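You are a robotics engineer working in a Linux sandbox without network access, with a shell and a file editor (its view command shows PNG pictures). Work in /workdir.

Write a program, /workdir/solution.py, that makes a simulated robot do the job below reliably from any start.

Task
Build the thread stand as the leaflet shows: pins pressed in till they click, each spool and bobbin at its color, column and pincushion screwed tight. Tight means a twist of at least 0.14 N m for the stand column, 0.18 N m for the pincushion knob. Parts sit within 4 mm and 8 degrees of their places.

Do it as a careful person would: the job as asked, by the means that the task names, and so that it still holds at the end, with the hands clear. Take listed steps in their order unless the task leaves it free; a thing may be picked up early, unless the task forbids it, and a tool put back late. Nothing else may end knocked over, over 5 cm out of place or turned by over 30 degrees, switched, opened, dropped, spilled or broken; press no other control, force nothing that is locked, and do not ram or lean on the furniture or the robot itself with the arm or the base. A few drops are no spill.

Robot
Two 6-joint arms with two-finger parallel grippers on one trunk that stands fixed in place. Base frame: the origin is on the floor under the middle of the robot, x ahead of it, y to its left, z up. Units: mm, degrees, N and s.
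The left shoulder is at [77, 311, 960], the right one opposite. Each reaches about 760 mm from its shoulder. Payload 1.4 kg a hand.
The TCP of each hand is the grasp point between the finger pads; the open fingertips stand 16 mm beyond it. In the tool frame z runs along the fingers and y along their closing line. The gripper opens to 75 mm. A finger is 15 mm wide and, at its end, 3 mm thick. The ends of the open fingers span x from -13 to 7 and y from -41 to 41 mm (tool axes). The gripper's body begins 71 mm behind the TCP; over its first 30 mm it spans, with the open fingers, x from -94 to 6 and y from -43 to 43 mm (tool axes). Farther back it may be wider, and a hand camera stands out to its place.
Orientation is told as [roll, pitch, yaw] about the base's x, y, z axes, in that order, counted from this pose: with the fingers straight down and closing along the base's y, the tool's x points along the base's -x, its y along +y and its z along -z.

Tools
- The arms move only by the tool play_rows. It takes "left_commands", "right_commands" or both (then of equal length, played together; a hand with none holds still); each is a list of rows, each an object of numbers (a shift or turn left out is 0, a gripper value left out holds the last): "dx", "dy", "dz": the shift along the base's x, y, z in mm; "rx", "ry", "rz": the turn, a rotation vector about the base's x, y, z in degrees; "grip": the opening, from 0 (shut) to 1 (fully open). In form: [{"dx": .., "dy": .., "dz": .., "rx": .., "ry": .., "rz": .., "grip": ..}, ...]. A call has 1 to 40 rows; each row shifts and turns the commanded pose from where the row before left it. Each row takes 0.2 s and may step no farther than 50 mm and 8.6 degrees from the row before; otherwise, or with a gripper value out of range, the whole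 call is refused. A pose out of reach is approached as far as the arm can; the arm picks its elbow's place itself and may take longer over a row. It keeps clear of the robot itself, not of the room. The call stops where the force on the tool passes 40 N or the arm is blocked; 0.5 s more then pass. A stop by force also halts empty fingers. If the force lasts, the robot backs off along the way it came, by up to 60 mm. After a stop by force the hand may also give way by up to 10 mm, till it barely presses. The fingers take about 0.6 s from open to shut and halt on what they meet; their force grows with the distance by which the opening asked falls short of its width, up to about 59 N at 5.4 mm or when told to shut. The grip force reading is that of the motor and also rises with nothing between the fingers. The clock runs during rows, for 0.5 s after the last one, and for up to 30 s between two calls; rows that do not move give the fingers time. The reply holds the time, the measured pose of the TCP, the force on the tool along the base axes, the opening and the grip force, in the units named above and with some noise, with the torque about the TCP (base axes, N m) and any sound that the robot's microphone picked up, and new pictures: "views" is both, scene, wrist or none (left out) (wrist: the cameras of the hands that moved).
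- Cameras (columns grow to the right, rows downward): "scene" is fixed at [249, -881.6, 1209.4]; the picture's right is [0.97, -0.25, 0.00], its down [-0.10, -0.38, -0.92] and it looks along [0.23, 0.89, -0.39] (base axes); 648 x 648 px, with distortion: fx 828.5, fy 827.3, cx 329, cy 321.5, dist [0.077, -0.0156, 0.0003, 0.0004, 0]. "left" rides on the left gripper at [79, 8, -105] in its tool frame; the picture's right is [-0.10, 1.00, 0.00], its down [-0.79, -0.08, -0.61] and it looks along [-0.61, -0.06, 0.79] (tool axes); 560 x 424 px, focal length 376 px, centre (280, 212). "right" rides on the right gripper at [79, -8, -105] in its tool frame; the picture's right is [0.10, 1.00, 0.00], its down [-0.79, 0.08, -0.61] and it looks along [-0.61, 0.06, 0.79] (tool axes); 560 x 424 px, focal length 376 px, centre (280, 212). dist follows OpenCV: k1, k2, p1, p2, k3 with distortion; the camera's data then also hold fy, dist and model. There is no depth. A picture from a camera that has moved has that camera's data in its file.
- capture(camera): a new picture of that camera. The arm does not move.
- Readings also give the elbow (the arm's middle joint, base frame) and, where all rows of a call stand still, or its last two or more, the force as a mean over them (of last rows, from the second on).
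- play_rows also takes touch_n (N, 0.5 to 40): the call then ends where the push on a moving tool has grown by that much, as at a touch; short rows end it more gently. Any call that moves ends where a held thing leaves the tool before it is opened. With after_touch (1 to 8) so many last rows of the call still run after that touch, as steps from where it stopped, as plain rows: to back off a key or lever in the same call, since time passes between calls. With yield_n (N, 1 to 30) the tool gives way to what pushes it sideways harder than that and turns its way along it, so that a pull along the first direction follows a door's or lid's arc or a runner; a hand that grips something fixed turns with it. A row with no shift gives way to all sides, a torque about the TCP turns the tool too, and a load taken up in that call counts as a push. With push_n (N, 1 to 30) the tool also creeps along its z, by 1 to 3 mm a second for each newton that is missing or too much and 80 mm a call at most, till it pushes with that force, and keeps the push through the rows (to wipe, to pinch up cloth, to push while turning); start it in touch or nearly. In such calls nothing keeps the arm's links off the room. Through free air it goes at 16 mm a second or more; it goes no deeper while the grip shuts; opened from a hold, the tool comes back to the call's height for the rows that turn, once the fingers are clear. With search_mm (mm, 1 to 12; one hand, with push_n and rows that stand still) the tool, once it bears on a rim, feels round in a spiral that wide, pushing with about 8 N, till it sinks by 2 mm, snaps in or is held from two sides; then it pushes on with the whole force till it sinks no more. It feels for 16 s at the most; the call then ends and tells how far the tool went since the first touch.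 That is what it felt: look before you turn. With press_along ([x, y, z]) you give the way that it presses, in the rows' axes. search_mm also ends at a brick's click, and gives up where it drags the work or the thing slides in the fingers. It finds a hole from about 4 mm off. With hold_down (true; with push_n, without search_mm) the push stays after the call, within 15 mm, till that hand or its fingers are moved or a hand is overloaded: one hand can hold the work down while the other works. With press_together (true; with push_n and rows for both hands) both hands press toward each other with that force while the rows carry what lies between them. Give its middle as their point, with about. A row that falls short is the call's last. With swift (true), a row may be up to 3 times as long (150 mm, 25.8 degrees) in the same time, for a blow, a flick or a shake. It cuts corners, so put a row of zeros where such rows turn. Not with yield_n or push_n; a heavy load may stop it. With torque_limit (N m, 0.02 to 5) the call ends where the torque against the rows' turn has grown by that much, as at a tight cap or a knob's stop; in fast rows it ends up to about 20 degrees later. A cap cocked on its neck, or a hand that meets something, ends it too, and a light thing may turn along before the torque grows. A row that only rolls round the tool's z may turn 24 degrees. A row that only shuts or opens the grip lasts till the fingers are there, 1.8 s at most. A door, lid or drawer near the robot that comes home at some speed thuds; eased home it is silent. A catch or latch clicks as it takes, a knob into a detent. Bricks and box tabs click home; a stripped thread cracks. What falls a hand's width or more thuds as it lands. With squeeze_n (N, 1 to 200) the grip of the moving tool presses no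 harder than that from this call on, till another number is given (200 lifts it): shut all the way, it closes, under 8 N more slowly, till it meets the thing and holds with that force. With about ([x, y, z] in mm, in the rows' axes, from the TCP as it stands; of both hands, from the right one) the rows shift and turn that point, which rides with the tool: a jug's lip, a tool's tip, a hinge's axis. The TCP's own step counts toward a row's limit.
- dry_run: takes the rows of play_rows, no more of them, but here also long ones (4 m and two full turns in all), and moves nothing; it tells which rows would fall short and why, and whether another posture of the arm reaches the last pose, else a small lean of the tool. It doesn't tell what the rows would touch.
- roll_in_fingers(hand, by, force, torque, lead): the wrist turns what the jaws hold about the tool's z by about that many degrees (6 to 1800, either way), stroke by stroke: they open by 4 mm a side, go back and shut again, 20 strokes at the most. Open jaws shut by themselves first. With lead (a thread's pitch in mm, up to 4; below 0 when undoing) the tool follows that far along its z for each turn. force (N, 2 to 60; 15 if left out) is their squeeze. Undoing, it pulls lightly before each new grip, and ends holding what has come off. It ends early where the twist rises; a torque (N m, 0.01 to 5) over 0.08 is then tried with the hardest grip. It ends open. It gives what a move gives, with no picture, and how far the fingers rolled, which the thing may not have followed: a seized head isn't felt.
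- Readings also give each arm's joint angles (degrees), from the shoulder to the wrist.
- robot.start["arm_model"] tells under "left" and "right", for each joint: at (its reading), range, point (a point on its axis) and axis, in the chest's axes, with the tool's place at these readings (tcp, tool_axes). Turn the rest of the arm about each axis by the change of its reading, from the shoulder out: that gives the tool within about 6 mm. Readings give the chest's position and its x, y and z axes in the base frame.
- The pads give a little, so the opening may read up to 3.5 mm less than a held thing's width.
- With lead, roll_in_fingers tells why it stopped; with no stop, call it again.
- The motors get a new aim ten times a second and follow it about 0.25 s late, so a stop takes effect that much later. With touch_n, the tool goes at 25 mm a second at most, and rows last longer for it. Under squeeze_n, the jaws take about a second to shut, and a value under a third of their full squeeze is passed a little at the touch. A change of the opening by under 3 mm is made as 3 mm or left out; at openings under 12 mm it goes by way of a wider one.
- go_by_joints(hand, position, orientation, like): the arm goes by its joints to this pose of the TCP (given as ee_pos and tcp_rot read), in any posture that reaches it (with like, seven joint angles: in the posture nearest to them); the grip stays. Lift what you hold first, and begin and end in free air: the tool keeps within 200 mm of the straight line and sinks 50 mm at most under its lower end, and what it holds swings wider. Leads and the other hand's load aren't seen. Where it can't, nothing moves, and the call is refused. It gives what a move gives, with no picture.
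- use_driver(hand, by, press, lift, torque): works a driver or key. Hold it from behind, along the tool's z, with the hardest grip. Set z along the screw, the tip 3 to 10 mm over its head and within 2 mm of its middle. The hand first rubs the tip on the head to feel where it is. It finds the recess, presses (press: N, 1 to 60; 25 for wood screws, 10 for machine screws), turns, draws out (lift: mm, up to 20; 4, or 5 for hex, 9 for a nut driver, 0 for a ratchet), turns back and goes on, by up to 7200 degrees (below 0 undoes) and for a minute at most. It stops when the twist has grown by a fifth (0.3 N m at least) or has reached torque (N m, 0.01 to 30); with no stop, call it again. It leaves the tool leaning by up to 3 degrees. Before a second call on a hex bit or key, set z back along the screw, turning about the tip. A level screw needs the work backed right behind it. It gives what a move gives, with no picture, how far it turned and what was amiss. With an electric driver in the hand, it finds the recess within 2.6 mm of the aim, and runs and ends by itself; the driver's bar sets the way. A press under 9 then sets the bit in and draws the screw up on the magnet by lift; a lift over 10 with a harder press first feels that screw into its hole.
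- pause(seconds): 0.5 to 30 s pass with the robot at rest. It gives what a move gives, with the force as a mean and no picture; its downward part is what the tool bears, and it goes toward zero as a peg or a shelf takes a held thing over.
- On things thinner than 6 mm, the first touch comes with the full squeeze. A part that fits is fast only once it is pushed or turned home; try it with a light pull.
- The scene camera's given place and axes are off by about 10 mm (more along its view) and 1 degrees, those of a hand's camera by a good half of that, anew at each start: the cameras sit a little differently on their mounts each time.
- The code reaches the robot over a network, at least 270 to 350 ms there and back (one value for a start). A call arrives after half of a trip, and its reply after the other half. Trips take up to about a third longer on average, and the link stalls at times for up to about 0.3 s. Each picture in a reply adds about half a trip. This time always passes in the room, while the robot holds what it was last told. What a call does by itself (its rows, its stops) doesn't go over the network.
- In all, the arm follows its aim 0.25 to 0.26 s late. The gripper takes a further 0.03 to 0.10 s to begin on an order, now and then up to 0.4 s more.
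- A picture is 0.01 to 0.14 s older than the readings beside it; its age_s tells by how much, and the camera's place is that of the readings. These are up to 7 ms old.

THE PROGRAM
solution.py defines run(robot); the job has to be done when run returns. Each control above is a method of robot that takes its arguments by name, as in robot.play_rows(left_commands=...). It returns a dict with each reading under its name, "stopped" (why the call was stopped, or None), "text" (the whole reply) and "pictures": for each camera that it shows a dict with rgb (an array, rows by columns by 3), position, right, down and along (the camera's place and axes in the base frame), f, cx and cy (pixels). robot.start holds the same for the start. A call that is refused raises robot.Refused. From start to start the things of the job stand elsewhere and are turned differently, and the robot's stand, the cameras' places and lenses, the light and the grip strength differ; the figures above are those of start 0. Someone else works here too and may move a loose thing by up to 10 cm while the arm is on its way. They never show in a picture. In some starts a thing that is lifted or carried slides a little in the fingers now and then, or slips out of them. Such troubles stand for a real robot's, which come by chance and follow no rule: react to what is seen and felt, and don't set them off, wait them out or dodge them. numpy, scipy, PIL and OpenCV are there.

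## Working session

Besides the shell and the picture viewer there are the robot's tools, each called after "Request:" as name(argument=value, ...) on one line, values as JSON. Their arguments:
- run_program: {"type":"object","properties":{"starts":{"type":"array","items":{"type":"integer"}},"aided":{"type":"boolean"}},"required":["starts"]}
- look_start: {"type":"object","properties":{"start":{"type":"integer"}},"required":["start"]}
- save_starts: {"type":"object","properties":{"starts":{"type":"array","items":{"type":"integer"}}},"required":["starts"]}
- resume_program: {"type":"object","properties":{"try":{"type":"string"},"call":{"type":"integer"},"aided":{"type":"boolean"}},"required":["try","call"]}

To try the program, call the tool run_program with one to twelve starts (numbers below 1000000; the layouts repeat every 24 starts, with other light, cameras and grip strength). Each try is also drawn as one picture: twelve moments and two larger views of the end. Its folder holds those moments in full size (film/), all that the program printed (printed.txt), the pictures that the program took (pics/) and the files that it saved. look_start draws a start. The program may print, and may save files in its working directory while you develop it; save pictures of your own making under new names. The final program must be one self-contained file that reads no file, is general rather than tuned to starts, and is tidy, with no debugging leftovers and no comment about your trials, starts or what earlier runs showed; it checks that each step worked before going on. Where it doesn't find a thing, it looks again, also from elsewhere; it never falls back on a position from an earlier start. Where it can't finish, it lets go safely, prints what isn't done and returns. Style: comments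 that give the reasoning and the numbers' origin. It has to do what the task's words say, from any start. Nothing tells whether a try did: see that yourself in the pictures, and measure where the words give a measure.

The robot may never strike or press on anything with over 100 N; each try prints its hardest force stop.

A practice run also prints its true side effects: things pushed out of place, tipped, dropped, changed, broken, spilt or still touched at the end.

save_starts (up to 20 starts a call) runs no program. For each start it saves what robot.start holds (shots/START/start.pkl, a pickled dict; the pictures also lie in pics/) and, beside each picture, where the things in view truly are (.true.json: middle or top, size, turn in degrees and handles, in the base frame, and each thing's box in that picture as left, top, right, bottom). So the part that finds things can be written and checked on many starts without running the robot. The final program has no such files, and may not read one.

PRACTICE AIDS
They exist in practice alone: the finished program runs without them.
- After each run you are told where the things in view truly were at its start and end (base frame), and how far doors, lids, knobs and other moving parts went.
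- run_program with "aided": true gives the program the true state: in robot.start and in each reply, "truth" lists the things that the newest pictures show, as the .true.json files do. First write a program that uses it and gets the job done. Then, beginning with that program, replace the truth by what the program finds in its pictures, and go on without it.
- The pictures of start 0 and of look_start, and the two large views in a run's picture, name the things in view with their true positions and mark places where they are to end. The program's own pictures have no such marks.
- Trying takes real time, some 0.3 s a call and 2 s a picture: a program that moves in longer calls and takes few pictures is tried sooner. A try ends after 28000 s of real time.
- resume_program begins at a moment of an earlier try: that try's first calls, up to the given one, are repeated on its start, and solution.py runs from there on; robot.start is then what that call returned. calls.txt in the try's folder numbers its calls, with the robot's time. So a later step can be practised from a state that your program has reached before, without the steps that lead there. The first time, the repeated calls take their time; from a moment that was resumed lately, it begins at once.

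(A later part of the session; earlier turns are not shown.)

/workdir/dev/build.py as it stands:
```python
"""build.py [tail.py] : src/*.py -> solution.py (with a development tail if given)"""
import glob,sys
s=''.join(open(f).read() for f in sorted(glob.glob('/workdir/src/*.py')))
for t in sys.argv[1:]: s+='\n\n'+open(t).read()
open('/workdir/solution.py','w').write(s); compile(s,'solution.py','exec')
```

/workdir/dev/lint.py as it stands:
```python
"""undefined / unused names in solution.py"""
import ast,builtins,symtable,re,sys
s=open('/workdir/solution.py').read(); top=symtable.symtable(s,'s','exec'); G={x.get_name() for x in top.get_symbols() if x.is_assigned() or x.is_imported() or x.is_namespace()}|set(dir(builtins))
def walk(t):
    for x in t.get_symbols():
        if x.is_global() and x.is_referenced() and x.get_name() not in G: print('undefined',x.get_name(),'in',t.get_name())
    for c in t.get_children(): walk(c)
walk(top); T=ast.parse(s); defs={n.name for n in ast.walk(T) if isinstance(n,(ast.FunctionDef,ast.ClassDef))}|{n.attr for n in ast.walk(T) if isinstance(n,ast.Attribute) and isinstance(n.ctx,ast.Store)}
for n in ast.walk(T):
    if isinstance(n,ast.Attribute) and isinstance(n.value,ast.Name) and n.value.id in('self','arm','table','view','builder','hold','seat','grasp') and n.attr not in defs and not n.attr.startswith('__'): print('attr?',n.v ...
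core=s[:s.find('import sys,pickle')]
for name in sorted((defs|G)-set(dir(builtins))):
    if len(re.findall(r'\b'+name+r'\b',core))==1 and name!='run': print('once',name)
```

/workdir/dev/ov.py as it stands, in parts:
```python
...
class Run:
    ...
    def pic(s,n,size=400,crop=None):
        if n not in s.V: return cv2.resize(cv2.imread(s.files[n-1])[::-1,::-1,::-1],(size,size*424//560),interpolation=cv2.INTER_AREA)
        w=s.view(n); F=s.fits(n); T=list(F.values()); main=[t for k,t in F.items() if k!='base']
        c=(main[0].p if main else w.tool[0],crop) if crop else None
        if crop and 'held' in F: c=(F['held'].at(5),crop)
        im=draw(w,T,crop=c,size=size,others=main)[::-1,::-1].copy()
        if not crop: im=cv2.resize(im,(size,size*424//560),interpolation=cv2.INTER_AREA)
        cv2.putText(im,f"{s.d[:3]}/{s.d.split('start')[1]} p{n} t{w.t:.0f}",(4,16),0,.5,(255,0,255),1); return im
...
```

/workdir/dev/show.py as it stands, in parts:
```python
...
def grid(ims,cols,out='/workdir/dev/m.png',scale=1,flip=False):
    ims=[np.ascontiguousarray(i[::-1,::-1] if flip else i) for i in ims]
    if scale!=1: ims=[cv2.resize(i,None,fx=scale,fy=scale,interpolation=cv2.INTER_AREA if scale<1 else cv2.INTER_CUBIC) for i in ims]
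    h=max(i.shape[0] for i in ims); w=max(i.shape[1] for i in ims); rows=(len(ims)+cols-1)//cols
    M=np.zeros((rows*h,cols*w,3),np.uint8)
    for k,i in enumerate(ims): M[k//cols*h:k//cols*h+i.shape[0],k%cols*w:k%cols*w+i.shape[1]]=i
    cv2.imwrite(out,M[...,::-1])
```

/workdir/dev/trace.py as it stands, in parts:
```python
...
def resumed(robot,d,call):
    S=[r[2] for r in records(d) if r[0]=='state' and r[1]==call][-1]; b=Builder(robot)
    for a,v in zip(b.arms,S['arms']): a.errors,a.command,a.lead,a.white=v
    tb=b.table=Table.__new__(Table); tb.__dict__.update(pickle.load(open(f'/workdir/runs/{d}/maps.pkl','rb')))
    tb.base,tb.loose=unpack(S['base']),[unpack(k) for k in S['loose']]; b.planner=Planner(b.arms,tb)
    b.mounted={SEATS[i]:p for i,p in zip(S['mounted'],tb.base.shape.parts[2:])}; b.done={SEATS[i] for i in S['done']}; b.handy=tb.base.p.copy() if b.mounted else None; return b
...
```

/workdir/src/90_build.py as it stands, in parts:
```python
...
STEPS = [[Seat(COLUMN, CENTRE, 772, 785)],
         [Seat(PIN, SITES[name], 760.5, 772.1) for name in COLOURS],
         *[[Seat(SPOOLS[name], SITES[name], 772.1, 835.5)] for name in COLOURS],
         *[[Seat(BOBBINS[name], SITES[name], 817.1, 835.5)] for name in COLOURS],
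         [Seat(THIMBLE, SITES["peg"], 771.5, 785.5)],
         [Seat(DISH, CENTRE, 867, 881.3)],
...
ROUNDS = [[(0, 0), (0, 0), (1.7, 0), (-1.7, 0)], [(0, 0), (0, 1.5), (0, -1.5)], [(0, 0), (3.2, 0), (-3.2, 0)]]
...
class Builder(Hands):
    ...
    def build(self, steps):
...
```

```bash
cd /workdir; cat src/70_table.py
```

```text
# ---------------------------------------------------------------------------
# The table and what is on it. Pictures laid onto a level agree on a material
# only where it truly is at that height; shapes are then tried at such spots.
# ---------------------------------------------------------------------------

MAP_X, MAP_Y = np.meshgrid(*(corner + CELL * np.arange(size) for corner, size in zip(MAP_CORNER, MAP_SIZE)))
# The pins stand in a rack, with their feet 4 mm over its board.
RACK_FLOOR, RACK_TOP = 762.0, 778.0
# The tilts (degrees) at which the tapered parts rest on level ground.
FLAT_TILTS = {THIMBLE: (0, 94, 180), CUSHION: (0, 65, 87, 107)}
# For each shape: the tilts that it can rest at, its tell-tale material, and the
# levels at which that shows. A bobbin may also lean on a board's edge.
SIGNS = {DISH: [((0, 180), TEAL, (761,))],
         CUSHION: [(FLAT_TILTS[CUSHION], PINK, (765, 778, 791))],
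         COLUMN: [((0,), WOOD, (800, 825, 845)), ((90,), WOOD, (758, 770))],
         PIN: [((0,), WARM_SPOT, (800, 810, 820, 830)), ((90,), WARM_SPOT, (753,)),
               ((90,), WARM_SPOT, (761,))],
         THIMBLE: [((0, 180), GREY_SPOT, (779,)), (FLAT_TILTS[THIMBLE], GREY_SPOT, (759, 767))]}
SIGNS.update({SPOOLS[name]: [((0, 90), colour, (764, 772))] for name, colour in COLOURS.items()})
SIGNS.update({BOBBINS[name]: [((0, 35, 90), colour, (760,))] for name, colour in COLOURS.items()})


def votes(views, material, levels):
    """For each cell of the map, the share of the pictures that show a material; near ones count more."""
    hits, seen = 0.0, 0.25 * len(levels)
    for view in views:
        weight = np.minimum(1, 350 / np.sqrt((MAP_X - view.eye[0]) ** 2 + (MAP_Y - view.eye[1]) ** 2
                                             + (TABLE - view.eye[2]) ** 2)) ** 3
        for z in levels:
            labels = from_above(view, z)
            hits += weight * (labels & material > 0) * (labels & HIDDEN == 0)
            seen += weight * (labels & HIDDEN == 0)
    return (hits / seen).astype(np.float32)


def cell_of(points):
    """Row and column on the map."""
    cells = np.clip((points[..., :2] - MAP_CORNER) / CELL + 0.5, 0, np.array(MAP_SIZE) - 1).astype(int)
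    return cells[..., 1], cells[..., 0]


def cells_from(p):
    return np.hypot(MAP_X - p[0], MAP_Y - p[1])


def opened(mask, cells):
    """A mask without what is narrower than so many cells."""
    return cv2.morphologyEx(mask.astype(np.uint8), cv2.MORPH_OPEN, np.ones((cells, cells), np.uint8))


def rectangles(mask, least_area):
    """A mask of the rectangles round the larger blobs of another."""
    filled = np.zeros(mask.shape, np.uint8)
    for outline in cv2.findContours(mask, cv2.RETR_EXTERNAL, cv2.CHAIN_APPROX_NONE)[0]:
        if cv2.contourArea(outline) * CELL ** 2 > least_area:
            cv2.fillConvexPoly(filled, np.round(cv2.boxPoints(cv2.minAreaRect(outline))).astype(np.int32), 1)
    return filled > 0


def room_in(mask):
    """How far (mm) each cell is from the nearest one outside a mask."""
    return CELL * cv2.distanceTransform(mask.astype(np.uint8), cv2.DIST_L2, 5).clip(0, 1000)


def resting(shape, place, ground, tilt=0.0, bearing=0.0):
    return Thing(shape, at_height(place, ground + shape.rest_height(tilt)), rot_z(bearing) @ rot_y(tilt))


def merit(thing):
    """Edges found speak for a fit, and those that should be there but are not against it."""
    return thing.evidence - 0.3 * thing.in_sight


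def least_support(thing):
    """How much of a thing's outline close pictures have to show. Any straight edge is half of a lying pin's."""
    return 0.6 if thing.shape is PIN and abs(thing.axis[2]) < 0.5 else 0.45


class Table:
    """The ground, the base with what has been fitted to it, and the parts that lie loose."""

    def __init__(self, base, views):
        fixed = [Thing(STUD, at_height(UP, (BASE.height + STUD.height) / 2), np.eye(3)),
                 Thing(PEG, at_height(SITES["peg"], (BASE.height + PEG.height) / 2), np.eye(3))]
        self.base, self.loose, self.rack = Thing(BaseShape(fixed), base.p, base.R), [], []
        off_base = cells_from(base.p) > BASE.radius + 9
        # A board is about 245 by 185 mm.
        wood = (votes(views, BOARD, (BOARD_TOP,)) > 0.55) & off_base
        boards = rectangles(opened(wood, 4), 15000)
        self.level = np.where(boards, BOARD_TOP, TABLE)
        self.relief = cv2.dilate(self.level, np.ones((3, 3), np.uint8))
        # The top is the hull of the pale area round the base and the boards. Its front edge is
        # where that area mostly ends before the base, since the floor may be pale in places.
        pale = opened(votes(views, PALE, (TABLE,)) > 0.8, 9)
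        blobs = cv2.connectedComponents(pale | (room_in(off_base & ~boards) < 12).astype(np.uint8))[1]
        area = (blobs == blobs[cell_of(base.p)]).astype(np.uint8)
        front = np.median(MAP_X[0, area[abs(MAP_Y[:, 0] - base.p[1]) < 200].argmax(1)])
        self.top = (cv2.fillConvexPoly(area, cv2.convexHull(cv2.findNonZero(area)), 1) > 0) & (MAP_X > front)
        self.inland = room_in(self.top)
        # Bare ground shows neither the boards' little pegs nor anything else; the base covers such ground.
        self.bare = np.where(boards, wood, (pale > 0) | (cells_from(base.p) < BASE.radius + 25)) & self.top
        # The leaflet's easel stands behind all this and leans back.
        self.easel = max(base.p[0] + BASE.radius + 8, MAP_X[boards].max(initial=0) + 25)

    def take(self, thing):
        """A part leaves the table. The column leaves a little peg behind, and the pins their rack,
        which is 28 mm wide and ends 17 mm beyond them."""
        self.loose = [other for other in self.loose if other is not thing]
        if thing.shape is COLUMN and thing.axis[2] > 0.9:
            self.relief[cells_from(thing.p) < 7] = BOARD_TOP + 12
        if thing.shape is PIN and abs(thing.axis[2]) > 0.9:
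            for other in [site for site in self.rack if 30 < apart(site, thing.p) < 160]:
                (x, y, _), (dx, dy, _) = (thing.p + other) / 2, unit(at_height(thing.p - other, 0))
                along, across = (MAP_X - x) * dx + (MAP_Y - y) * dy, (MAP_X - x) * dy - (MAP_Y - y) * dx
                self.relief[(abs(along) < apart(thing.p, other) / 2 + 17) & (abs(across) < 14)] = RACK_TOP
            self.rack.append(thing.p)

    def mislay(self, shape, place):
        """A part has fallen, most likely not far from a place."""
        self.loose.append(resting(shape, place, self.grounds(place)[-1], 90 * DEG * (shape in (PIN, COLUMN))))

    def move_base(self, shift, by):
        """The base is slid and turned, with whatever lies on it."""
        old = self.base
        self.base = Thing(old.shape, old.p + shift, rot_z(by) @ old.R)
        for thing in self.loose:
            if apart(thing.p, old.p) < BASE.radius:
                thing.p, thing.R = self.base.p + rot_z(by) @ (thing.p - old.p), rot_z(by) @ thing.R

    def fitted(self):
        return [part.carried(self.base.p, self.base.R) for part in self.base.shape.parts]

    def things(self):
        return [self.base] + self.fitted() + self.loose

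    def trays(self):
        """What a part may have fallen onto, the base or the dish, with the heights of their floors."""
        return [(self.base, BASE_TOP)] + [(thing, thing.at(DISH_FLOOR)[2]) for thing in self.things()
                                          if thing.shape is DISH and thing.axis[2] > 0.9]

    # -- Room for the hand

    def on_base(self, points):
        return ((points[:, :2] - self.base.p[:2]) ** 2).sum(1) < (BASE.radius + 3) ** 2

    def ground_under(self, points):
        return np.where(self.on_base(points), BASE_TOP + DISC_RISE, self.relief[cell_of(points)])

    def headroom(self, points):
        """How far points are over the ground, and off the easel and the robot's own stand."""
        x, _, z = points.T
        # The stand's slab reaches to x = 160 and z = 890; the arms refuse to come much nearer to the shoulders.
        return min((z - self.ground_under(points)).min(), (self.easel + 0.45 * (z - TABLE) - x).min() + 25,
                   np.maximum(x - 190, z - 920).min(), np.maximum(x - 155, z - 1035).min())

    def elbow_room(self, p, R, opening, things, enough=12.0):
        """How far the hand is from some things, or `enough` if it is at least that."""
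        if not things:
            return enough
        middles = hand_distance((np.array([thing.p for thing in things]) - p) @ R, opening)
        near = [thing.surface() for thing, gap in zip(things, middles) if gap < thing.shape.size + enough]
        return min(enough, hand_distance((np.vstack(near) - p) @ R, opening).min()) if near else enough

    # -- Finding things

    def grounds(self, place, shape=None, tilt=0.0):
        """The heights that a thing may rest on near a place. A pin stands only in its rack."""
        if shape is PIN and math.sin(tilt) < 0.1:
            return [RACK_FLOOR]
        ring = place + 15 * np.array([heading(a) for a in np.arange(8) * 45 * DEG])
        heights = np.unique(np.where(self.on_base(ring), BASE_TOP, self.level[cell_of(ring)])).tolist()
        return heights + [floor for tray, floor in self.trays()[1:] if shape and apart(tray.p, place) < DISH.radius]

    def spots(self, size, material, levels, views, count, tray=None, floor=BOARD_TOP):
        """Where the pictures agree on a blob of a material, known things aside, on a tray or off them.

        Blobs count by their flatter curvature, so that edges do not; those far from the boards count less.
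        """
        levels = np.add(levels, floor - BOARD_TOP)
        share = votes(views, material, levels)
        if tray:
            share[cells_from(tray.p) > tray.shape.radius] = 0
        for thing in self.things():
            for z in levels[:0] if tray and thing.shape is tray.shape else levels:
                share[thing.distance(np.dstack([MAP_X, MAP_Y, np.full(MAP_X.shape, z)])) < 4] = 0
        spread = max(0.6 * size, 3) / CELL
        share = cv2.GaussianBlur(share, (0, 0), spread)
        xx, yy, xy = (cv2.Sobel(share, -1, *order) / 4 for order in ((2, 0), (0, 2), (1, 1)))
        score = -spread ** 2 * ((xx + yy) / 2 + np.hypot((xx - yy) / 2, xy)) * self.top
        score /= 1 + (room_in(self.level == TABLE) / 150) ** 2
        spots = []
        while len(spots) < count and score.max() > 0.008:
            cell = np.unravel_index(score.argmax(), score.shape)
            spots.append(np.array([MAP_X[cell], MAP_Y[cell], np.mean(levels)]))
            score[cells_from(spots[-1]) < max(size, 10) + 6] = 0
        return spots

    def hides(self, p, eye):
        """Whether a known thing stands between a point and an eye."""
        return any(thing.covers(p[None], eye)[0] and thing.distance(p) > 3 for thing in self.things())

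    def plausible(self, thing, others=()):
        """Whether a thing is on the table, and not where a known thing is. It may lie on a tray,
        but a pin or a column that stands on the base has been fitted."""
        if thing.shape in (PIN, COLUMN) and abs(thing.axis[2]) > 0.6 and apart(thing.p, self.base.p) < BASE.radius:
            return False
        foot = thing.p[2] - thing.shape.rest_height(angle(thing.axis, UP))
        below = [tray.shape for tray, floor in self.trays() if foot > floor - 3 and tray.shape is not thing.shape]
        return self.inland[cell_of(thing.p)] > 9 and all(other.distance(thing.p) > 0.6 * thing.shape.radius + 2
                                                         for other in [*self.things(), *others] if other.shape not in below)

    def recognise(self, shape, tilts, spot, views):
        """The pose of a shape near a spot that best explains the nearest pictures of it."""
        views = [view for view in views
                 if not view.labels_at(view.project(spot)) & HIDDEN and not self.hides(spot, view.eye)]
        views = sorted(views, key=lambda view: norm(view.eye - spot))[:6]
        if not views:
            return None
        others = [thing for thing in self.things() if apart(thing.p, spot) < 200]
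        guesses = []
        for tilt in np.array(sorted(tilts)) * DEG:
            upright = math.sin(tilt) < 0.1
            # A long part has to be tried in finer steps.
            bearings = np.arange(0, 1 if upright else 180 if shape.reversible and tilt > 80 * DEG else 360,
                                 6 if shape in (PIN, COLUMN) else 22.5) * DEG
            span = 8 + (shape.radius if upright else shape.size) * 0.5
            tried = [search(resting(shape, spot, ground, tilt, bearing), views[:4], (span, span), others=others)
                     for ground in self.grounds(spot, shape, tilt) for bearing in bearings]
            guesses += sorted(tried, key=lambda thing: -thing.evidence)[:3]
        fits = [fit(guess, views, (4, 4, 2), (8, 8, 12), (5, 4, 3, 2), others=others) for guess in guesses]
        return max(fits, key=merit)

    def candidates(self, shape, views, count=5, undisturbed=False):
        """Where the pictures may show a shape that is not known yet, the likeliest first.

        As long as nothing is disturbed, the pins and the column stand and the trays are bare.
        """
        signs = SIGNS[shape][:1 if undisturbed and shape in (PIN, COLUMN) else None]
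        searches = [(sign, count) for sign in signs] + [(signs[-1], 3, *tray) for tray in self.trays() if not undisturbed]
        fits = [self.recognise(shape, tilts, spot, views) for (tilts, material, levels), *where in searches
                for spot in self.spots(shape.size if tilts == (90,) else shape.radius, material, levels, views, *where)]
        found = []
        for thing in sorted(filter(None, fits), key=merit, reverse=True):
            if thing.support > least_support(thing) - 0.15 and self.plausible(thing, found):
                found.append(thing)
        return found
```

```bash
cd /workdir; sed -n 661,752p runs/040_start149/out.txt | cut -c1-140 | grep -v "settle\|  base"; echo; sed -n 1236,1372p runs/040_start134/out.txt | cut -c1-140 | grep -v "settle\|  base"
```

```text
1735 c764 p214 ===== yellow bobbin
1744 c766 p216 inspect yellow bobbin [523.2 334.4 764.2] -> yellow bobbin [522.6 334.5 765.1] t0 s0.78 e186 cpu1
1744 c766 p216 route  left lean30 d12 az4 c0.1 -> left lean30 d12 az-35 c2.2 [509.2 -19.4 822.9] t0 SEAT gap 7.0 cpu1
1750 c768 p217   refit 1 d [-1.8 -0.6  0.8] s0.71 e105
1750 c768 p217   refit 3 d [-1.6 -0.6  0.6] s0.74 e288
1752 c769 p218   refit 1 d [-0.3  0.1  0.1] s0.67 e107
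1752 c769 p218   refit 4 d [-0.1  0.1 -0. ] s0.72 e396
1757 c771 p218   close 19.5 14.6
1759 c772 p219   held d [-1.4  0.1 -0.9] turn [-0.2 -0.   0.1] s0.70 e71  w 19.5
1763 c773 p220   held d [-1.3  0.  -1.1] turn [-0.2  0.   0.1] s0.56 e55  w 19.5
1772 c779 p221   held d [-1.4  0.  -0.9] turn [-0.2 -0.3  0.1] s0.53 e53  w 19.5
1780 c785 p222   held d [-1.5  0.  -0.7] turn [-0.4 -0.3  0.3] s0.55 e56  w 19.5
1788 c791 p223   held d [-1.3 -0.  -0.9] turn [-0.2  0.   0.1] s0.56 e55  w 19.5
1794 c794 p223   sink 13.4: [ 0.5 -0.4 -0.7] in 3 F [-3.3  2.6  5.2]
1795 c795 p224   held d [-1.3  0.  -0.9] turn [-0.3  0.1  0.2] s0.52 e52  w 19.5
1795 c795 p224   depth -5.8 bel 840.2 true 840.0 t0
1795 c795 p224   held d [ 0.5 -0.1  0.7] turn [-1.4  4.1  0.8] s0.36 e42  w 19.5
1795 c795 p224   bears yellow bobbin -5.8
1807 c802 p225   held d [ 0.5 -0.3  0.7] turn [-0.2  4.   0.1] s0.37 e44  w 19.5
1812 c806 p226   held d [ 0.4 -0.4  0.5] turn [-0.8  2.7  0.4] s0.36 e43  w 19.5
1820 c810 p226   sink 13.7: [ 3.8 -1.7 -7.1] in 4 F [-3.8  1.3  5.3]
1821 c811 p227   held d [ 0.4 -0.4  0.4] turn [-1.1  1.8  0.6] s0.34 e42  w 19.5
1821 c811 p227   depth 1.0 bel 834.1 true 839.0 t5
1828 c814 p228   held d [ 0.4 -0.5  0.4] turn [-0.5  2.2  0.3] s0.32 e38  w 19.5
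1835 c818 p228   sink 13.4: [ 1.  -0.1 -7.4] in 4 F [-5.5  2.   2.1]
1836 c819 p229   held d [ 0.3 -0.4  0.3] turn [-0.5  1.5  0.3] s0.33 e39  w 19.5
1836 c819 p229   depth 0.9 bel 834.2 true 840.0 t2
1845 c825 p230   held d [ 0.3 -0.4  0.3] turn [-0.5  1.5  0.3] s0.33 e39  w 19.5
1848 c827 p231   held d [ 0.2 -0.3  0.2] turn [-0.5  0.7  0.3] s0.33 e39  w 19.5
1856 c831 p231   sink 11.9: [ -1.8   0.2 -13.1] in 4 F [-1.8  1.2  1.2]
1857 c832 p232   held d [ 0.5 -0.5  0.3] turn [-0.9  0.5  0.5] s0.31 e38  w 19.5
1857 c832 p232   depth 9.4 bel 826.1 true 831.0 t1
1868 c838 p232   sink 9.9: [ 1.9 -1.1 -7.7] in 6 F [-1.1  1.2  1.7]
1868 c838 p232   lowered True 17.1 bel 818.4 true 824.0 t1
1868 c838 p232 inserted yellow bobbin
1873 c841 p233 height yellow bobbin None
1877 c842 p234 height yellow bobbin None
1884 c843 p235 height yellow bobbin None
1889 c844 p236 height yellow bobbin None
1892 c845 p237 ! check the yellow bobbin is not in its place
1892 c845 p237 ! advance the yellow bobbin is not in its place
Trouble: the yellow bobbin is not in its place
1892 c845 p237 ===== yellow bobbin
1906 c848 p239 inspect yellow bobbin [508.8 -19.3 777.3] -> None cpu0
1932 c855 p245 inspect yellow bobbin [529.9  24.2 781.5] -> None cpu1
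2008 c873 p259 inspect yellow bobbin [551.3  81.8 761.7] -> None cpu1
2008 c873 p259 ! advance the yellow bobbin is nowhere to be seen
Trouble: the yellow bobbin is nowhere to be seen
2008 c873 p259 ===== yellow bobbin
2041 c880 p265 inspect yellow bobbin [527.3  -2.9 781.9] -> None cpu1
2092 c893 p275 inspect yellow bobbin [546.2  73.4 759.8] -> None cpu1
2092 c893 p275 ! advance the yellow bobbin is nowhere to be seen
Trouble: the yellow bobbin is nowhere to be seen
2092 c893 p275 ===== yellow bobbin
2170 c911 p289 inspect yellow bobbin [545.5  71.8 759.3] -> None cpu1
2170 c911 p289 ! advance the yellow bobbin is nowhere to be seen
Trouble: the yellow bobbin is nowhere to be seen
2170 c911 p289 ===== yellow bobbin
2203 c918 p295 inspect yellow bobbin [527.7  -4.  781.5] -> None cpu1
2254 c931 p305 inspect yellow bobbin [546.4  74.5 760.1] -> None cpu1
2254 c931 p305 ! advance the yellow bobbin is nowhere to be seen
Trouble: the yellow bobbin is nowhere to be seen
2254 c931 p305 ===== yellow bobbin

3753 c2219 p419 ===== red bobbin
3761 c2221 p421 inspect red bobbin [415.2 362.1 760.8] -> red bobbin [415.3 363.3 761.7] t37 s0.69 e141 cpu1
3761 c2221 p421 route  left lean12 d12 az19 c0.0 -> left lean12 d12 az-22 c1.6 [481.9 131.4 822.9] t0 SEAT gap 7.0 cpu0
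3768 c2223 p422   refit 1 d [-2.1 -1.9 -1.1] s0.69 e91
3768 c2223 p422   refit 3 d [-0.8 -1.7 -1.5] s0.68 e229
3770 c2224 p423   refit 1 d [-1.5  0.3 -0.7] s0.62 e88
3770 c2224 p423   refit 4 d [ 0.1  0.5 -1. ] s0.66 e313
3782 c2232 p423   close 18.5 15.4
3784 c2233 p424   held d [ 0.5 -0.  -0.5] turn [ 0.6  0.7 -0.1] s0.62 e77  w 18.5
3788 c2234 p425   held d [ 0.6 -0.  -0.5] turn [ 0.4 -0.  -0.1] s0.62 e77  w 18.5
3804 c2246 p426   held d [ 1.  -0.1 -0.8] turn [ 0.3  1.8 -0.1] s0.62 e78  w 18.5
3819 c2257 p427   held d [ 1.  -0.  -0.7] turn [ 0.1  1.8 -0. ] s0.61 e76  w 18.5
3822 c2258 p427 STOP stopped in row 4 (left hand): the held thing left the tool; the commanded pose is now the measured one
3823 c2259 p427 ! send the left arm was stopped: stopped in row 4 (left hand): the held thing left the tool; the commanded pose is now the m
3823 c2259 p427 ! sink the left arm was stopped: stopped in row 4 (left hand): the held thing left the tool; the commanded pose is now the m
3823 c2259 p427 ! sink_and_aim the left arm was stopped: stopped in row 4 (left hand): the held thing left the tool; the commanded pose is n
3823 c2259 p427 ! insert the left arm was stopped: stopped in row 4 (left hand): the held thing left the tool; the commanded pose is now the
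3828 c2262 p428 height red bobbin None
3834 c2263 p429 height red bobbin None
3841 c2264 p430 height red bobbin None
3844 c2265 p431 height red bobbin None
3848 c2266 p432 ! check the red bobbin is not in its place
3848 c2266 p432 ! advance the red bobbin is not in its place
Trouble: the red bobbin is not in its place
3848 c2266 p432 ===== red bobbin
3858 c2268 p434 inspect red bobbin [480.7 132.1 777.3] -> None cpu1
3882 c2274 p440 inspect red bobbin [483.9 263.1 759.9] -> red bobbin [483.8 263.3 760.4] t90 s0.55 e119 cpu1
3882 c2274 p440 route  left lean78 d10 az79 c0.1 -> left lean78 d10 az13 c1.4 [463.  393.  767.5] t25 REST gap 7.0 cpu2
3888 c2276 p441   refit 1 d [-1.4  0.1 -0.2] s0.51 e62
3888 c2276 p441   refit 3 d [-1.4  0.   0.1] s0.53 e181
3890 c2277 p442   refit 1 d [ 1.   0.1 -0.1] s0.46 e65
3890 c2277 p442   refit 4 d [ 1.   0.1 -0.1] s0.51 e246
3898 c2282 p442   close 19.5 15.5
3900 c2283 p443   held d [-0.  -0.   0.1] turn [ 0.   0.3 -0.1] s0.48 e38  w 19.5
3905 c2284 p444 ! sight_held the red bobbin does not show between the fingers
3915 c2290 p444   sink 2.0: [ 7.8  1.3 -1.4] in 5 F [-6.  -0.2  9.4]
3920 c2293 p445 put red bobbin [462.4 394.6 763.8] t0 s0.00 e0
3920 c2293 p445 ===== red bobbin
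3926 c2295 p447 inspect red bobbin [462.4 394.6 763.8] -> red bobbin [467.2 394.7 764.5] t0 s0.75 e160 cpu0
3926 c2295 p447 route  left lean12 d12 az13 c0.0 -> left lean12 d12 az-22 c1.6 [481.1 130.7 822.9] t0 SEAT gap 7.0 cpu1
3932 c2297 p448   refit 1 d [-1.4  1.4  1.1] s0.82 e103
3932 c2297 p448   refit 3 d [-1.   1.4  0.7] s0.77 e259
3934 c2298 p449   refit 1 d [-1.2 -0.6  0.3] s0.72 e95
3934 c2298 p449   refit 4 d [-0.9 -0.6  0. ] s0.76 e356
3939 c2301 p449   close 19.3 14.6
3941 c2302 p450   held d [-0.4 -0.  -0.2] turn [-0.4  0.4  0.1] s0.71 e59  w 19.3
3945 c2303 p451   held d [1.  0.1 1.3] turn [ 0.1  1.3 -0. ] s0.66 e60  w 19.3
3958 c2311 p452   held d [-0.2  0.1  1.2] turn [  0.3 -11.1  -0.1] s0.60 e54  w 19.3
3958 c2311 p452 ! insert the red bobbin has tipped in the fingers
3958 c2311 p452 ! advance the red bobbin has tipped in the fingers
Trouble: the red bobbin has tipped in the fingers
3960 c2312 p453 ===== red bobbin
3965 c2313 p454   held d [0.3 0.  0.7] turn [ -0.  -11.5   0. ] s0.61 e54  w 19.3
3981 c2325 p455   held d [0.3 0.1 0.8] turn [ -0.2 -12.1   0. ] s0.60 e54  w 19.3
3995 c2336 p456   held d [0.3 0.1 0.7] turn [ -0.5 -11.8   0.1] s0.61 e54  w 19.3
4008 c2347 p457   held d [0.3 0.1 0.7] turn [ -0.3 -11.9   0.1] s0.59 e53  w 19.3
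4022 c2358 p458   held d [0.4 0.1 0.6] turn [ -0.6 -11.8   0.1] s0.54 e49  w 19.3
4027 c2361 p458   sink 13.2: [ 0.4 -0.1 -5.8] in 3 F [-3.7  1.7  5. ]
4028 c2362 p459   held d [0.3 0.1 0.7] turn [ -0.5 -12.    0.1] s0.60 e54  w 19.3
4028 c2362 p459   depth -0.1 bel 836.0 true 833.0 t4
4028 c2362 p459   held d [ 0.  -0.  -0.1] turn [-0.2 -2.8  0. ] s0.73 e64  w 19.3
4028 c2362 p459   bears red bobbin -0.1
4044 c2374 p460   held d [ 0.   0.  -0.2] turn [ 0.2 -3.   0. ] s0.70 e62  w 19.3
4057 c2385 p461   held d [ 0.  -0.  -0.2] turn [ 0.3 -2.8  0. ] s0.72 e64  w 19.3
4071 c2396 p462   held d [ 0.  -0.  -0.1] turn [ 0.3 -2.9  0. ] s0.72 e63  w 19.3
4085 c2407 p463   held d [-0.  -0.  -0.2] turn [-0.1 -3.1  0. ] s0.71 e62  w 19.3
4089 c2409 p463   sink 13.5: [ -3.2   0.9 -14.4] in 2 F [-2.3  0.5  0.8]
4090 c2410 p464   held d [-0.1  0.1 -0.3] turn [-0.6 -4.2  0. ] s0.71 e64  w 19.3
4090 c2410 p464   depth 7.8 bel 828.2 true 825.0 t4
4098 c2415 p464   sink 11.6: [-2.4 -2.3 -5.2] in 5 F [-1.8 -0.4  3.2]
4098 c2415 p464   lowered True 13.0 bel 823.0 true 820.0 t4
4098 c2415 p464 inserted red bobbin
4103 c2418 p465 height red bobbin None
4111 c2419 p466 height red bobbin None
4117 c2420 p467 height red bobbin None
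4119 c2421 p468 height red bobbin None
4124 c2422 p469 ! check the red bobbin is not in its place
4124 c2422 p469 ! advance the red bobbin is not in its place
Trouble: the red bobbin is not in its place
4124 c2422 p469 ===== red bobbin
4133 c2424 p471 inspect red bobbin [480.7 130.8 777.3] -> None cpu1
4180 c2434 p481 inspect red bobbin [527.3 134.8 760.4] -> None cpu1
4224 c2446 p491 inspect red bobbin [552.5 136.7 761. ] -> None cpu1
4232 c2448 p493 inspect red bobbin [535.3 127.1 758.8] -> None cpu1
4240 c2450 p495 inspect red bobbin [736.1 178.9 761.8] -> None cpu0
4240 c2450 p495 ! advance the red bobbin is nowhere to be seen
Trouble: the red bobbin is nowhere to be seen
4240 c2450 p495 ===== red bobbin
4266 c2456 p501 inspect red bobbin [800.6 241.6 762.3] -> None cpu0
4274 c2458 p503 inspect red bobbin [532.9 130.4 758. ] -> None cpu1
4321 c2470 p513 inspect red bobbin [536.4 127.9 759.9] -> None cpu1
4327 c2472 p515 inspect red bobbin [552.1 136.7 761.3] -> None cpu1
4333 c2474 p517 inspect red bobbin [735.5 179.5 762.8] -> None cpu0
4333 c2474 p517 ! advance the red bobbin is nowhere to be seen
```

```bash
cd /workdir/dev; python - <<'E'
from ov import *
a=Run('040_start149'); b=Run('040_start134')
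grid([a.pic(n,380) for n in (232,233,234,236)]+[b.pic(n,380) for n in (464,465,466,468)],4)
for r,ns,nm in((a,(232,233,237,305),'149'),(b,(464,465,469,517),'134')):
    for n in ns:
        print(nm,n,[(x['centre'],x['tilt']) for x in r.V[n]['truth'] if x['name']=='bobbin' and x['centre'][1]<200])
E
```

```text
149 232 [([492.0, 41.0, 823.0], 0), ([498.0, -6.0, 837.0], 1), ([492.0, 167.0, 764.0], 0)]
149 233 [([492.0, 41.0, 823.0], 0), ([500.0, -7.0, 823.0], 0), ([492.0, 167.0, 764.0], 0)]
149 237 [([492.0, 41.0, 823.0], 0), ([500.0, -7.0, 823.0], 0), ([492.0, 167.0, 764.0], 0)]
149 305 [([492.0, 41.0, 823.0], 0), ([500.0, -7.0, 823.0], 0), ([492.0, 167.0, 764.0], 0)]
134 464 [([473.0, 141.0, 831.0], 4)]
134 465 [([458.0, 140.0, 778.0], 180)]
134 469 [([458.0, 140.0, 778.0], 180)]
134 517 [([458.0, 140.0, 778.0], 180)]
```

View /workdir/dev/m.png

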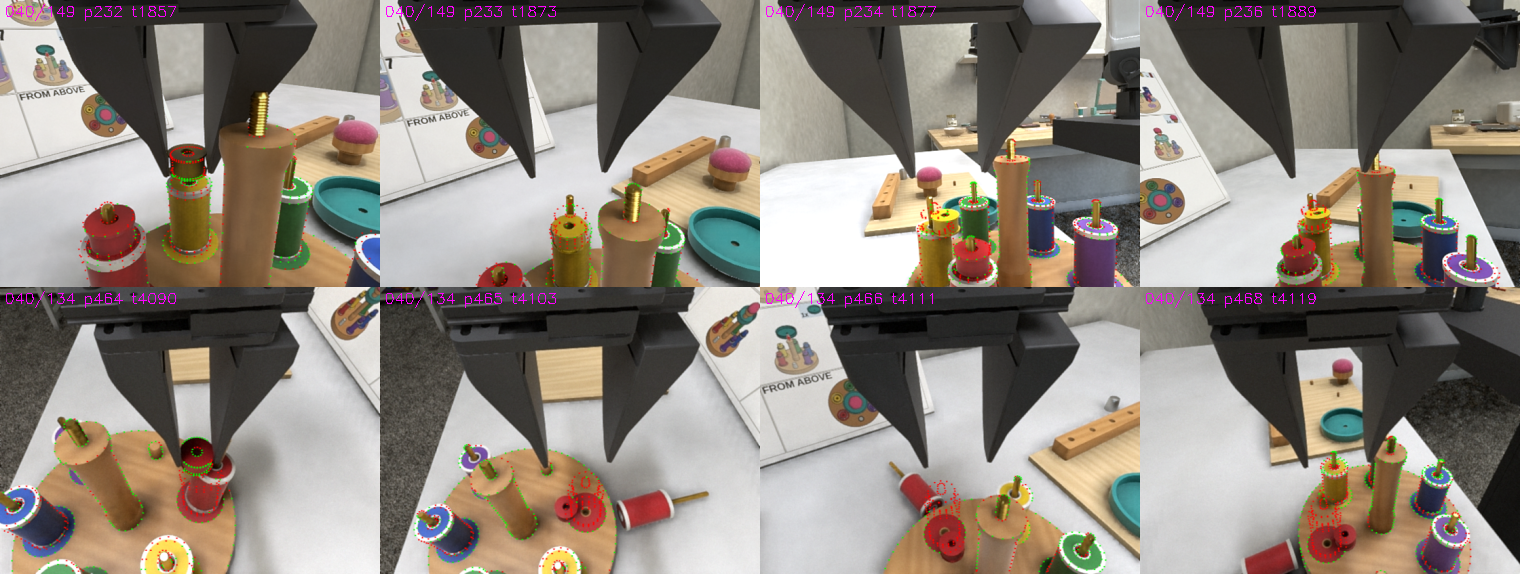

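```bash
cd /workdir; awk '/===== thimble/{f=1} /===== dish/{f=0} f' runs/040_start144/out.txt | grep -v "  base\|refit\|  sink\|settle" | cut -c1-120 | head -90
```

```text
1907 c942 p270 ===== thimble
1921 c945 p272 inspect thimble [ 524.4 -341.9  767.7] -> thimble [ 525.4 -341.5  768. ] t1 s0.79 e94 cpu1
1921 c945 p272 route  right lean24 d10 az-5 c0.0 -> right lean24 d10 az30 c0.2 [408.3   9.8 782.5] t0 SEAT gap 7.0 cpu1
1933 c950 p274   close 16.1 34.9
1935 c951 p275   held d [-0.5  0.  -0.3] turn [ 0.  0. -0.] s0.74 e30  w 16.1
1940 c952 p276   held d [-0.5  0.  -0.3] turn [-0. -0.  0.] s0.64 e25  w 16.1
1954 c961 p277   held d [-0.5  0.  -0.3] turn [-0. -0.  0.] s0.61 e24  w 16.1
1954 c961 p277   depth 2.8 bel 782.9 true 785.0 t1
1954 c961 p277   held d [ 0.8 -0.   0.5] turn [-0. -0.  0.] s0.46 e18  w 16.1
1954 c961 p277   bears thimble 2.8
1962 c967 p278   held d [0.8 0.  0.5] turn [ 0. -0. -0.] s0.49 e19  w 16.1
1970 c972 p279   held d [ 0.8 -0.   0.5] turn [-0. -0.  0.] s0.45 e18  w 16.1
1970 c972 p279   depth 1.7 bel 784.2 true 784.0 t0
1980 c978 p280   held d [ 0.8 -0.   0.5] turn [-0. -0.  0.] s0.46 e18  w 16.1
1980 c978 p280   depth 1.8 bel 784.0 true 784.0 t0
1984 c981 p281   held d [0.8 0.  0.5] turn [ 0. -0. -0.] s0.46 e18  w 16.1
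1990 c985 p282   held d [0.8 0.  0.5] turn [ 0. -0. -0.] s0.47 e19  w 16.1
1990 c985 p282   depth 0.1 bel 785.8 true 785.0 t1
1996 c989 p283   held d [0.8 0.  0.5] turn [ 0. -0. -0.] s0.54 e21  w 16.1
2006 c996 p284   held d [ 0.8 -0.   0.5] turn [-0. -0.  0.] s0.46 e19  w 16.1
2006 c996 p284   depth 3.8 bel 781.8 true 782.0 t0
2011 c999 p285   held d [0.8 0.  0.5] turn [ 0. -0. -0.] s0.47 e19  w 16.1
2017 c1004 p286   held d [0.8 0.  0.5] turn [ 0. -0. -0.] s0.45 e18  w 16.1
2027 c1010 p287   held d [ 0.8 -0.   0.5] turn [ 0. -0. -0.] s0.46 e19  w 16.1
2027 c1010 p287   depth 1.8 bel 783.9 true 784.0 t1
2032 c1014 p288   held d [0.8 0.  0.5] turn [ 0. -0. -0.] s0.48 e19  w 16.1
2040 c1019 p289   held d [0.8 0.  0.5] turn [ 0. -0. -0.] s0.46 e19  w 16.1
2040 c1019 p289   depth 2.3 bel 783.6 true 783.0 t1
2048 c1025 p290   held d [0.8 0.  0.5] turn [ 0. -0. -0.] s0.50 e20  w 16.1
2057 c1031 p291   held d [ 0.8 -0.   0.5] turn [ 0. -0. -0.] s0.46 e19  w 16.1
2057 c1031 p291   depth 3.2 bel 782.7 true 782.0 t1
2069 c1040 p292   held d [0.8 0.  0.5] turn [ 0. -0. -0.] s0.48 e19  w 16.1
2075 c1044 p293   held d [0.8 0.  0.5] turn [ 0. -0. -0.] s0.49 e20  w 16.1
2075 c1044 p293   depth -2.3 bel 788.2 true 788.0 t0
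2082 c1049 p294   held d [0.8 0.  0.5] turn [ 0. -0. -0.] s0.51 e20  w 16.1
2093 c1056 p295   held d [ 0.8 -0.   0.5] turn [-0. -0.  0.] s0.48 e19  w 16.1
2093 c1056 p295   depth 5.6 bel 780.2 true 780.0 t1
2100 c1060 p295   lowered True 5.8 bel 780.0 true 780.0 t1
2100 c1060 p295 inserted thimble
2105 c1063 p296 height thimble s0.73 t2 -0.3
2105 c1063 p296 checked thimble -0.3 looks 0
```

```bash
cd /workdir; for d in runs/03[5-9]_* runs/040_*; do echo "$d $(grep -c Trouble $d/out.txt) $(grep 'Not done\|is built\|GAVE' $d/out.txt | head -2 | cut -c1-90| tr '\n' ' ') $(tail -1 $d/out.txt | cut -c1-60)"; done
```

```text
runs/035_start49 3   335 c109 p52 END real 474 cpu 71
runs/035_start52 0   399 c121 p59 END real 530 cpu 77
runs/035_start56 0   298 c88 p46 END real 450 cpu 74
runs/035_start58 0   326 c103 p52 END real 440 cpu 68
runs/035_start60 0   311 c95 p46 END real 464 cpu 71
runs/035_start62 0   345 c114 p53 END real 497 cpu 81
runs/035_start63 1   320 c89 p46 END real 456 cpu 68
runs/035_start81 5  418 c116 p65 GAVE UP thimble   418 c116 p65 END real 542 cpu 86
runs/036_start105 1 The thread stand is built.  2470 c1200 p332 END real 6017 cpu 186
runs/036_start68 16 Not done: pin, red spool, yellow spool, green spool, blue spool, purple spool, red bobbin,  1913 c730 p273 END real 2128 cpu 201
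runs/036_start71 2 The thread stand is built.  2340 c1076 p304 END real 5870 cpu 170
runs/036_start76 2 The thread stand is built.  2368 c1091 p308 END real 5614 cpu 179
runs/036_start80 1 The thread stand is built.  2145 c993 p294 END real 5492 cpu 170
runs/036_start88 1 The thread stand is built.  2394 c1091 p303 END real 6006 cpu 161
runs/037_start68 0  1283 c168 p44 END real 437 cpu 18
runs/038_start100 19  399 c97 p62 GAVE UP column 1014 c413 p157 GAVE UP pin  2388 c940 p386 END real 2547 cpu 265
runs/038_start108 14  341 c80 p56 GAVE UP column 1030 c428 p162 GAVE UP yellow spool  1738 c743 p282 END real 2241 cpu 216
runs/038_start110 39 2595 c1191 p370 GAVE UP blue spool 3135 c1483 p451 GAVE UP purple bobbin  3913 c1696 p598 END real 4418 cpu 402
runs/038_start118 23 2311 c1186 p283 GAVE UP pin 3544 c1632 p523 GAVE UP thimble  4276 c2006 p585 END real 4872 cpu 266
runs/038_start129 59 1324 c542 p179 GAVE UP pin 1482 c578 p203 GAVE UP red spool  2589 c842 p379 END real 2787 cpu 316
runs/038_start98 17 1212 c409 p171 GAVE UP pin 1984 c641 p308 GAVE UP pincushion  2060 c659 p320 END real 1717 cpu 271
runs/039_start118 0   800 c124 p28 END real 262 cpu 42
runs/040_start131 0 The thread stand is built.  2187 c1006 p291 END real 4467 cpu 204
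runs/040_start132 0 The thread stand is built.  2290 c998 p296 END real 4528 cpu 241
runs/040_start133 0 The thread stand is built.  2108 c965 p287 END real 4702 cpu 195
runs/040_start134 18 Not done: red bobbin, yellow bobbin, green bobbin, blue bobbin, purple bobbin, thimble, di  4874 c2615 p643 END real 5981 cpu 349
runs/040_start135 0 The thread stand is built.  2530 c1110 p307 END real 5204 cpu 229
runs/040_start140 5 The thread stand is built.  3525 c1742 p400 END real 7053 cpu 255
runs/040_start142 3 The thread stand is built.  2732 c1291 p343 END real 5399 cpu 223
runs/040_start144 1 The thread stand is built.  2642 c1316 p343 END real 5455 cpu 232
runs/040_start147 2 The thread stand is built.  2678 c1338 p338 END real 5081 cpu 229
runs/040_start149 15 Not done: yellow bobbin, green bobbin, blue bobbin, purple bobbin, thimble, dish, pincushi  2709 c1038 p389 END real 3233 cpu 238
runs/040_start150 0 The thread stand is built.  2272 c1063 p297 END real 4816 cpu 209
runs/040_start151 14 Not done: pin, pin, pin, red spool, yellow spool, green spool, blue spool, purple spool, r  1204 c481 p157 END real 1583 cpu 155
```

```bash
cd /workdir/dev; cat > y6.py <<'E'
@dev
def run(robot):
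    b=resumed(robot,'040_start149',437)
    b.build(STEPS[:2])
E
python build.py trace.py y6.py && python lint.py
```

```text
once Refused
once say
```

Request:
resume_program(try="040_start149", call=437, aided=true)

```text
start 149: the program ran to its end; ended at 1185 s after 61 calls; force stops 0; side effects: none; picture: runs/042_start149/film.png
truly, at the start (base frame, mm): thread stand base middle [620.0, 9.0, 767.0], turned 16.0 degrees; embroidery spool middle [648.0, 288.0, 772.0], turned 16.0 degrees; bobbin middle [480.0, 240.0, 764.0], turned 90.0 degrees; embroidery spool middle [525.0, 214.0, 780.0], turned 135.0 degrees; bobbin middle [516.0, 337.0, 764.0], turned 100.0 degrees; embroidery spool middle [629.0, 185.0, 780.0], turned -37.0 degrees; bobbin middle [495.0, 421.0, 756.0], turned 83.0 degrees; embroidery spool middle [593.0, 422.0, 772.0], turned -53.0 degrees; bobbin middle [454.0, 321.0, 764.0], turned 72.0 degrees; embroidery spool middle [589.0, 233.0, 780.0], turned 16.0 degrees; bobbin middle [492.0, 167.0, 764.0], turned 34.0 degrees; notions dish middle [448.0, -151.0, 765.0], turned -131.0 degrees; thimble middle [544.0, -374.0, 769.0], turned 179.0 degrees; spool pin middle [568.0, -191.0, 799.0], turned 88.0 degrees; spool pin middle [566.0, -228.0, 799.0], turned 88.0 degrees; spool pin middle [565.0, -265.0, 799.0], turned 88.0 degrees
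truly, at the end (base frame, mm): thread stand base middle [452.0, 3.0, 767.0], turned -21.0 degrees; embroidery spool middle [648.0, 288.0, 772.0], turned 16.0 degrees; bobbin middle [480.0, 240.0, 764.0], turned 90.0 degrees; embroidery spool middle [525.0, 214.0, 780.0], turned 135.0 degrees; bobbin middle [516.0, 337.0, 764.0], turned 100.0 degrees; embroidery spool middle [629.0, 185.0, 780.0], turned -37.0 degrees; bobbin middle [495.0, 421.0, 756.0], turned 83.0 degrees; embroidery spool middle [593.0, 422.0, 772.0], turned -53.0 degrees; bobbin middle [454.0, 321.0, 764.0], turned 72.0 degrees; embroidery spool middle [589.0, 233.0, 780.0], turned 16.0 degrees; bobbin middle [492.0, 167.0, 764.0], turned 34.0 degrees; notions dish middle [448.0, -152.0, 765.0], turned -131.0 degrees; thimble middle [543.0, -375.0, 769.0], turned 179.0 degrees; spool pin middle [417.0, 47.0, 798.0], turned -56.0 degrees; spool pin middle [473.0, 56.0, 798.0], turned 121.0 degrees; spool pin middle [509.0, 12.0, 798.0], turned 115.0 degrees
```

```bash
cd /workdir; grep -v "  base\|refit" runs/042_start149/out.txt | cut -c1-140
```

```text
1060 c0 p0 ===== pin
1068 c2 p2 inspect pin [ 430.4 -548.9  753.8] -> pin [ 431.9 -548.7  753.3] t91 s0.83 e132 cpu1
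1068 c2 p2 route  right lean54 d17 az59 c0.6 -> right lean54 d17 az20 c12.5 [419.8  42.4 798. ] t0 SEAT gap 7.0 cpu0
1086 c10 p4   sink 10.0: [-0.7  0.  -7.6] in 5 F [-4.3  0.1  2.7]
1087 c11 p4   close 3.6 58.5
1089 c12 p5   held d [0.1 0.2 0. ] turn [-0.3  0.   0.4] s0.89 e39  w 3.6
1098 c13 p6   held d [-0.   0.1 -0. ] turn [-0.2  0.   0.2] s0.90 e40  w 3.6
1106 c18 p6   settle 1.3 in 4
1113 c22 p6   sink 20.4: [ 4.1  1.2 -9.9] in 4 F [-3.  -2.4  6.4]
1114 c23 p7   held d [1.5 0.1 0.4] turn [-0.1  0.   0.1] s0.91 e41  w 3.6
1114 c23 p7   depth 1.5 bel 769.9 true 772.0 t176
1114 c23 p7   held d [0. 0. 0.] turn [ 0. -0. -0.] s0.92 e40  w 3.6
1114 c23 p7   bears pin 1.5
1123 c28 p7   settle 0.6 in 3
1124 c29 p8   held d [0.  0.1 0. ] turn [ 0.  0. -0.] s0.91 e39  w 3.6
1127 c31 p8   settle 0.4 in 2
1128 c32 p9   held d [0.  0.1 0. ] turn [ 0. -0. -0.] s0.92 e39  w 3.6
1142 c40 p9   sink 13.2: [ -1.6  -1.  -14.1] in 8 F [-2.3 -1.6  5.9]
1143 c41 p10   held d [-0.  0.  0.] turn [ 0.1  0.  -0.1] s0.74 e32  w 3.6
1143 c41 p10   depth 6.5 bel 765.5 true 766.0 t179
1145 c42 p10     push 3 deep 7.5 [0.7 1.6] [ 0.6 -0.4  0. ] F [-1.4 -1.1  7.9]
1146 c43 p10     push 6 deep 8.1 [0.7 1.8] [ 0.9 -0.7  0.1] F [-2.1 -1.8  8.1]
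1148 c44 p10     push 9 deep 8.8 [0.7 2.2] [ 1.3 -1.   0.1] F [-2.  -1.5 11.8]
1149 c45 p10     push 9 deep 5.9 [3.2 1.5] [ 1.5 -1.5 -0.4] F [-1.4  0.5  3. ]
1149 c45 p10 press False True 4 F [-1.4  0.5  3. ]
1149 c45 p10   lowered True 7.5 bel 764.5 true 764.0 t178
1149 c45 p10 inserted pin
1154 c48 p11 height pin s0.88 t1 4.1
1154 c48 p11 checked pin 4.1 looks 0
1173 c53 p12   settle 0.9 in 1
1174 c54 p12   close 3.9 58.3
1176 c55 p12     push 3 deep 7.3 [-0.1  0.2] [0.  0.  0.2] F [0.2 0.3 9.8]
1177 c56 p12     push 6 deep 7.3 [-0.3  0.4] [0.  0.  0.1] F [-0.4  0.7 11.6]
1178 c57 p12 heard snap
1178 c57 p12     push 9 deep 10.9 [-0.1  0.5] [-0.  -0.1  0.3] F [-1.8 -1.1 13.7]
1180 c58 p12     push 12 deep 9.7 [ 0.5 -0.7] [-0.3 -0.1  0.4] F [-0.8 -1.   2.4]
1180 c58 p12 press True True 4 F [-0.8 -1.   2.4]
1184 c61 p13 pressed home
1184 c61 p13 height pin s0.86 t3 3.5
1184 c61 p13 checked pin 3.5 looks 0
1184 c61 p13 END real 143 cpu 7
```

```bash
cd /workdir/dev; python build.py trace.py && python lint.py; rm -rf src_043; cp -r ../src src_043
```

```text
once Refused
once say
```

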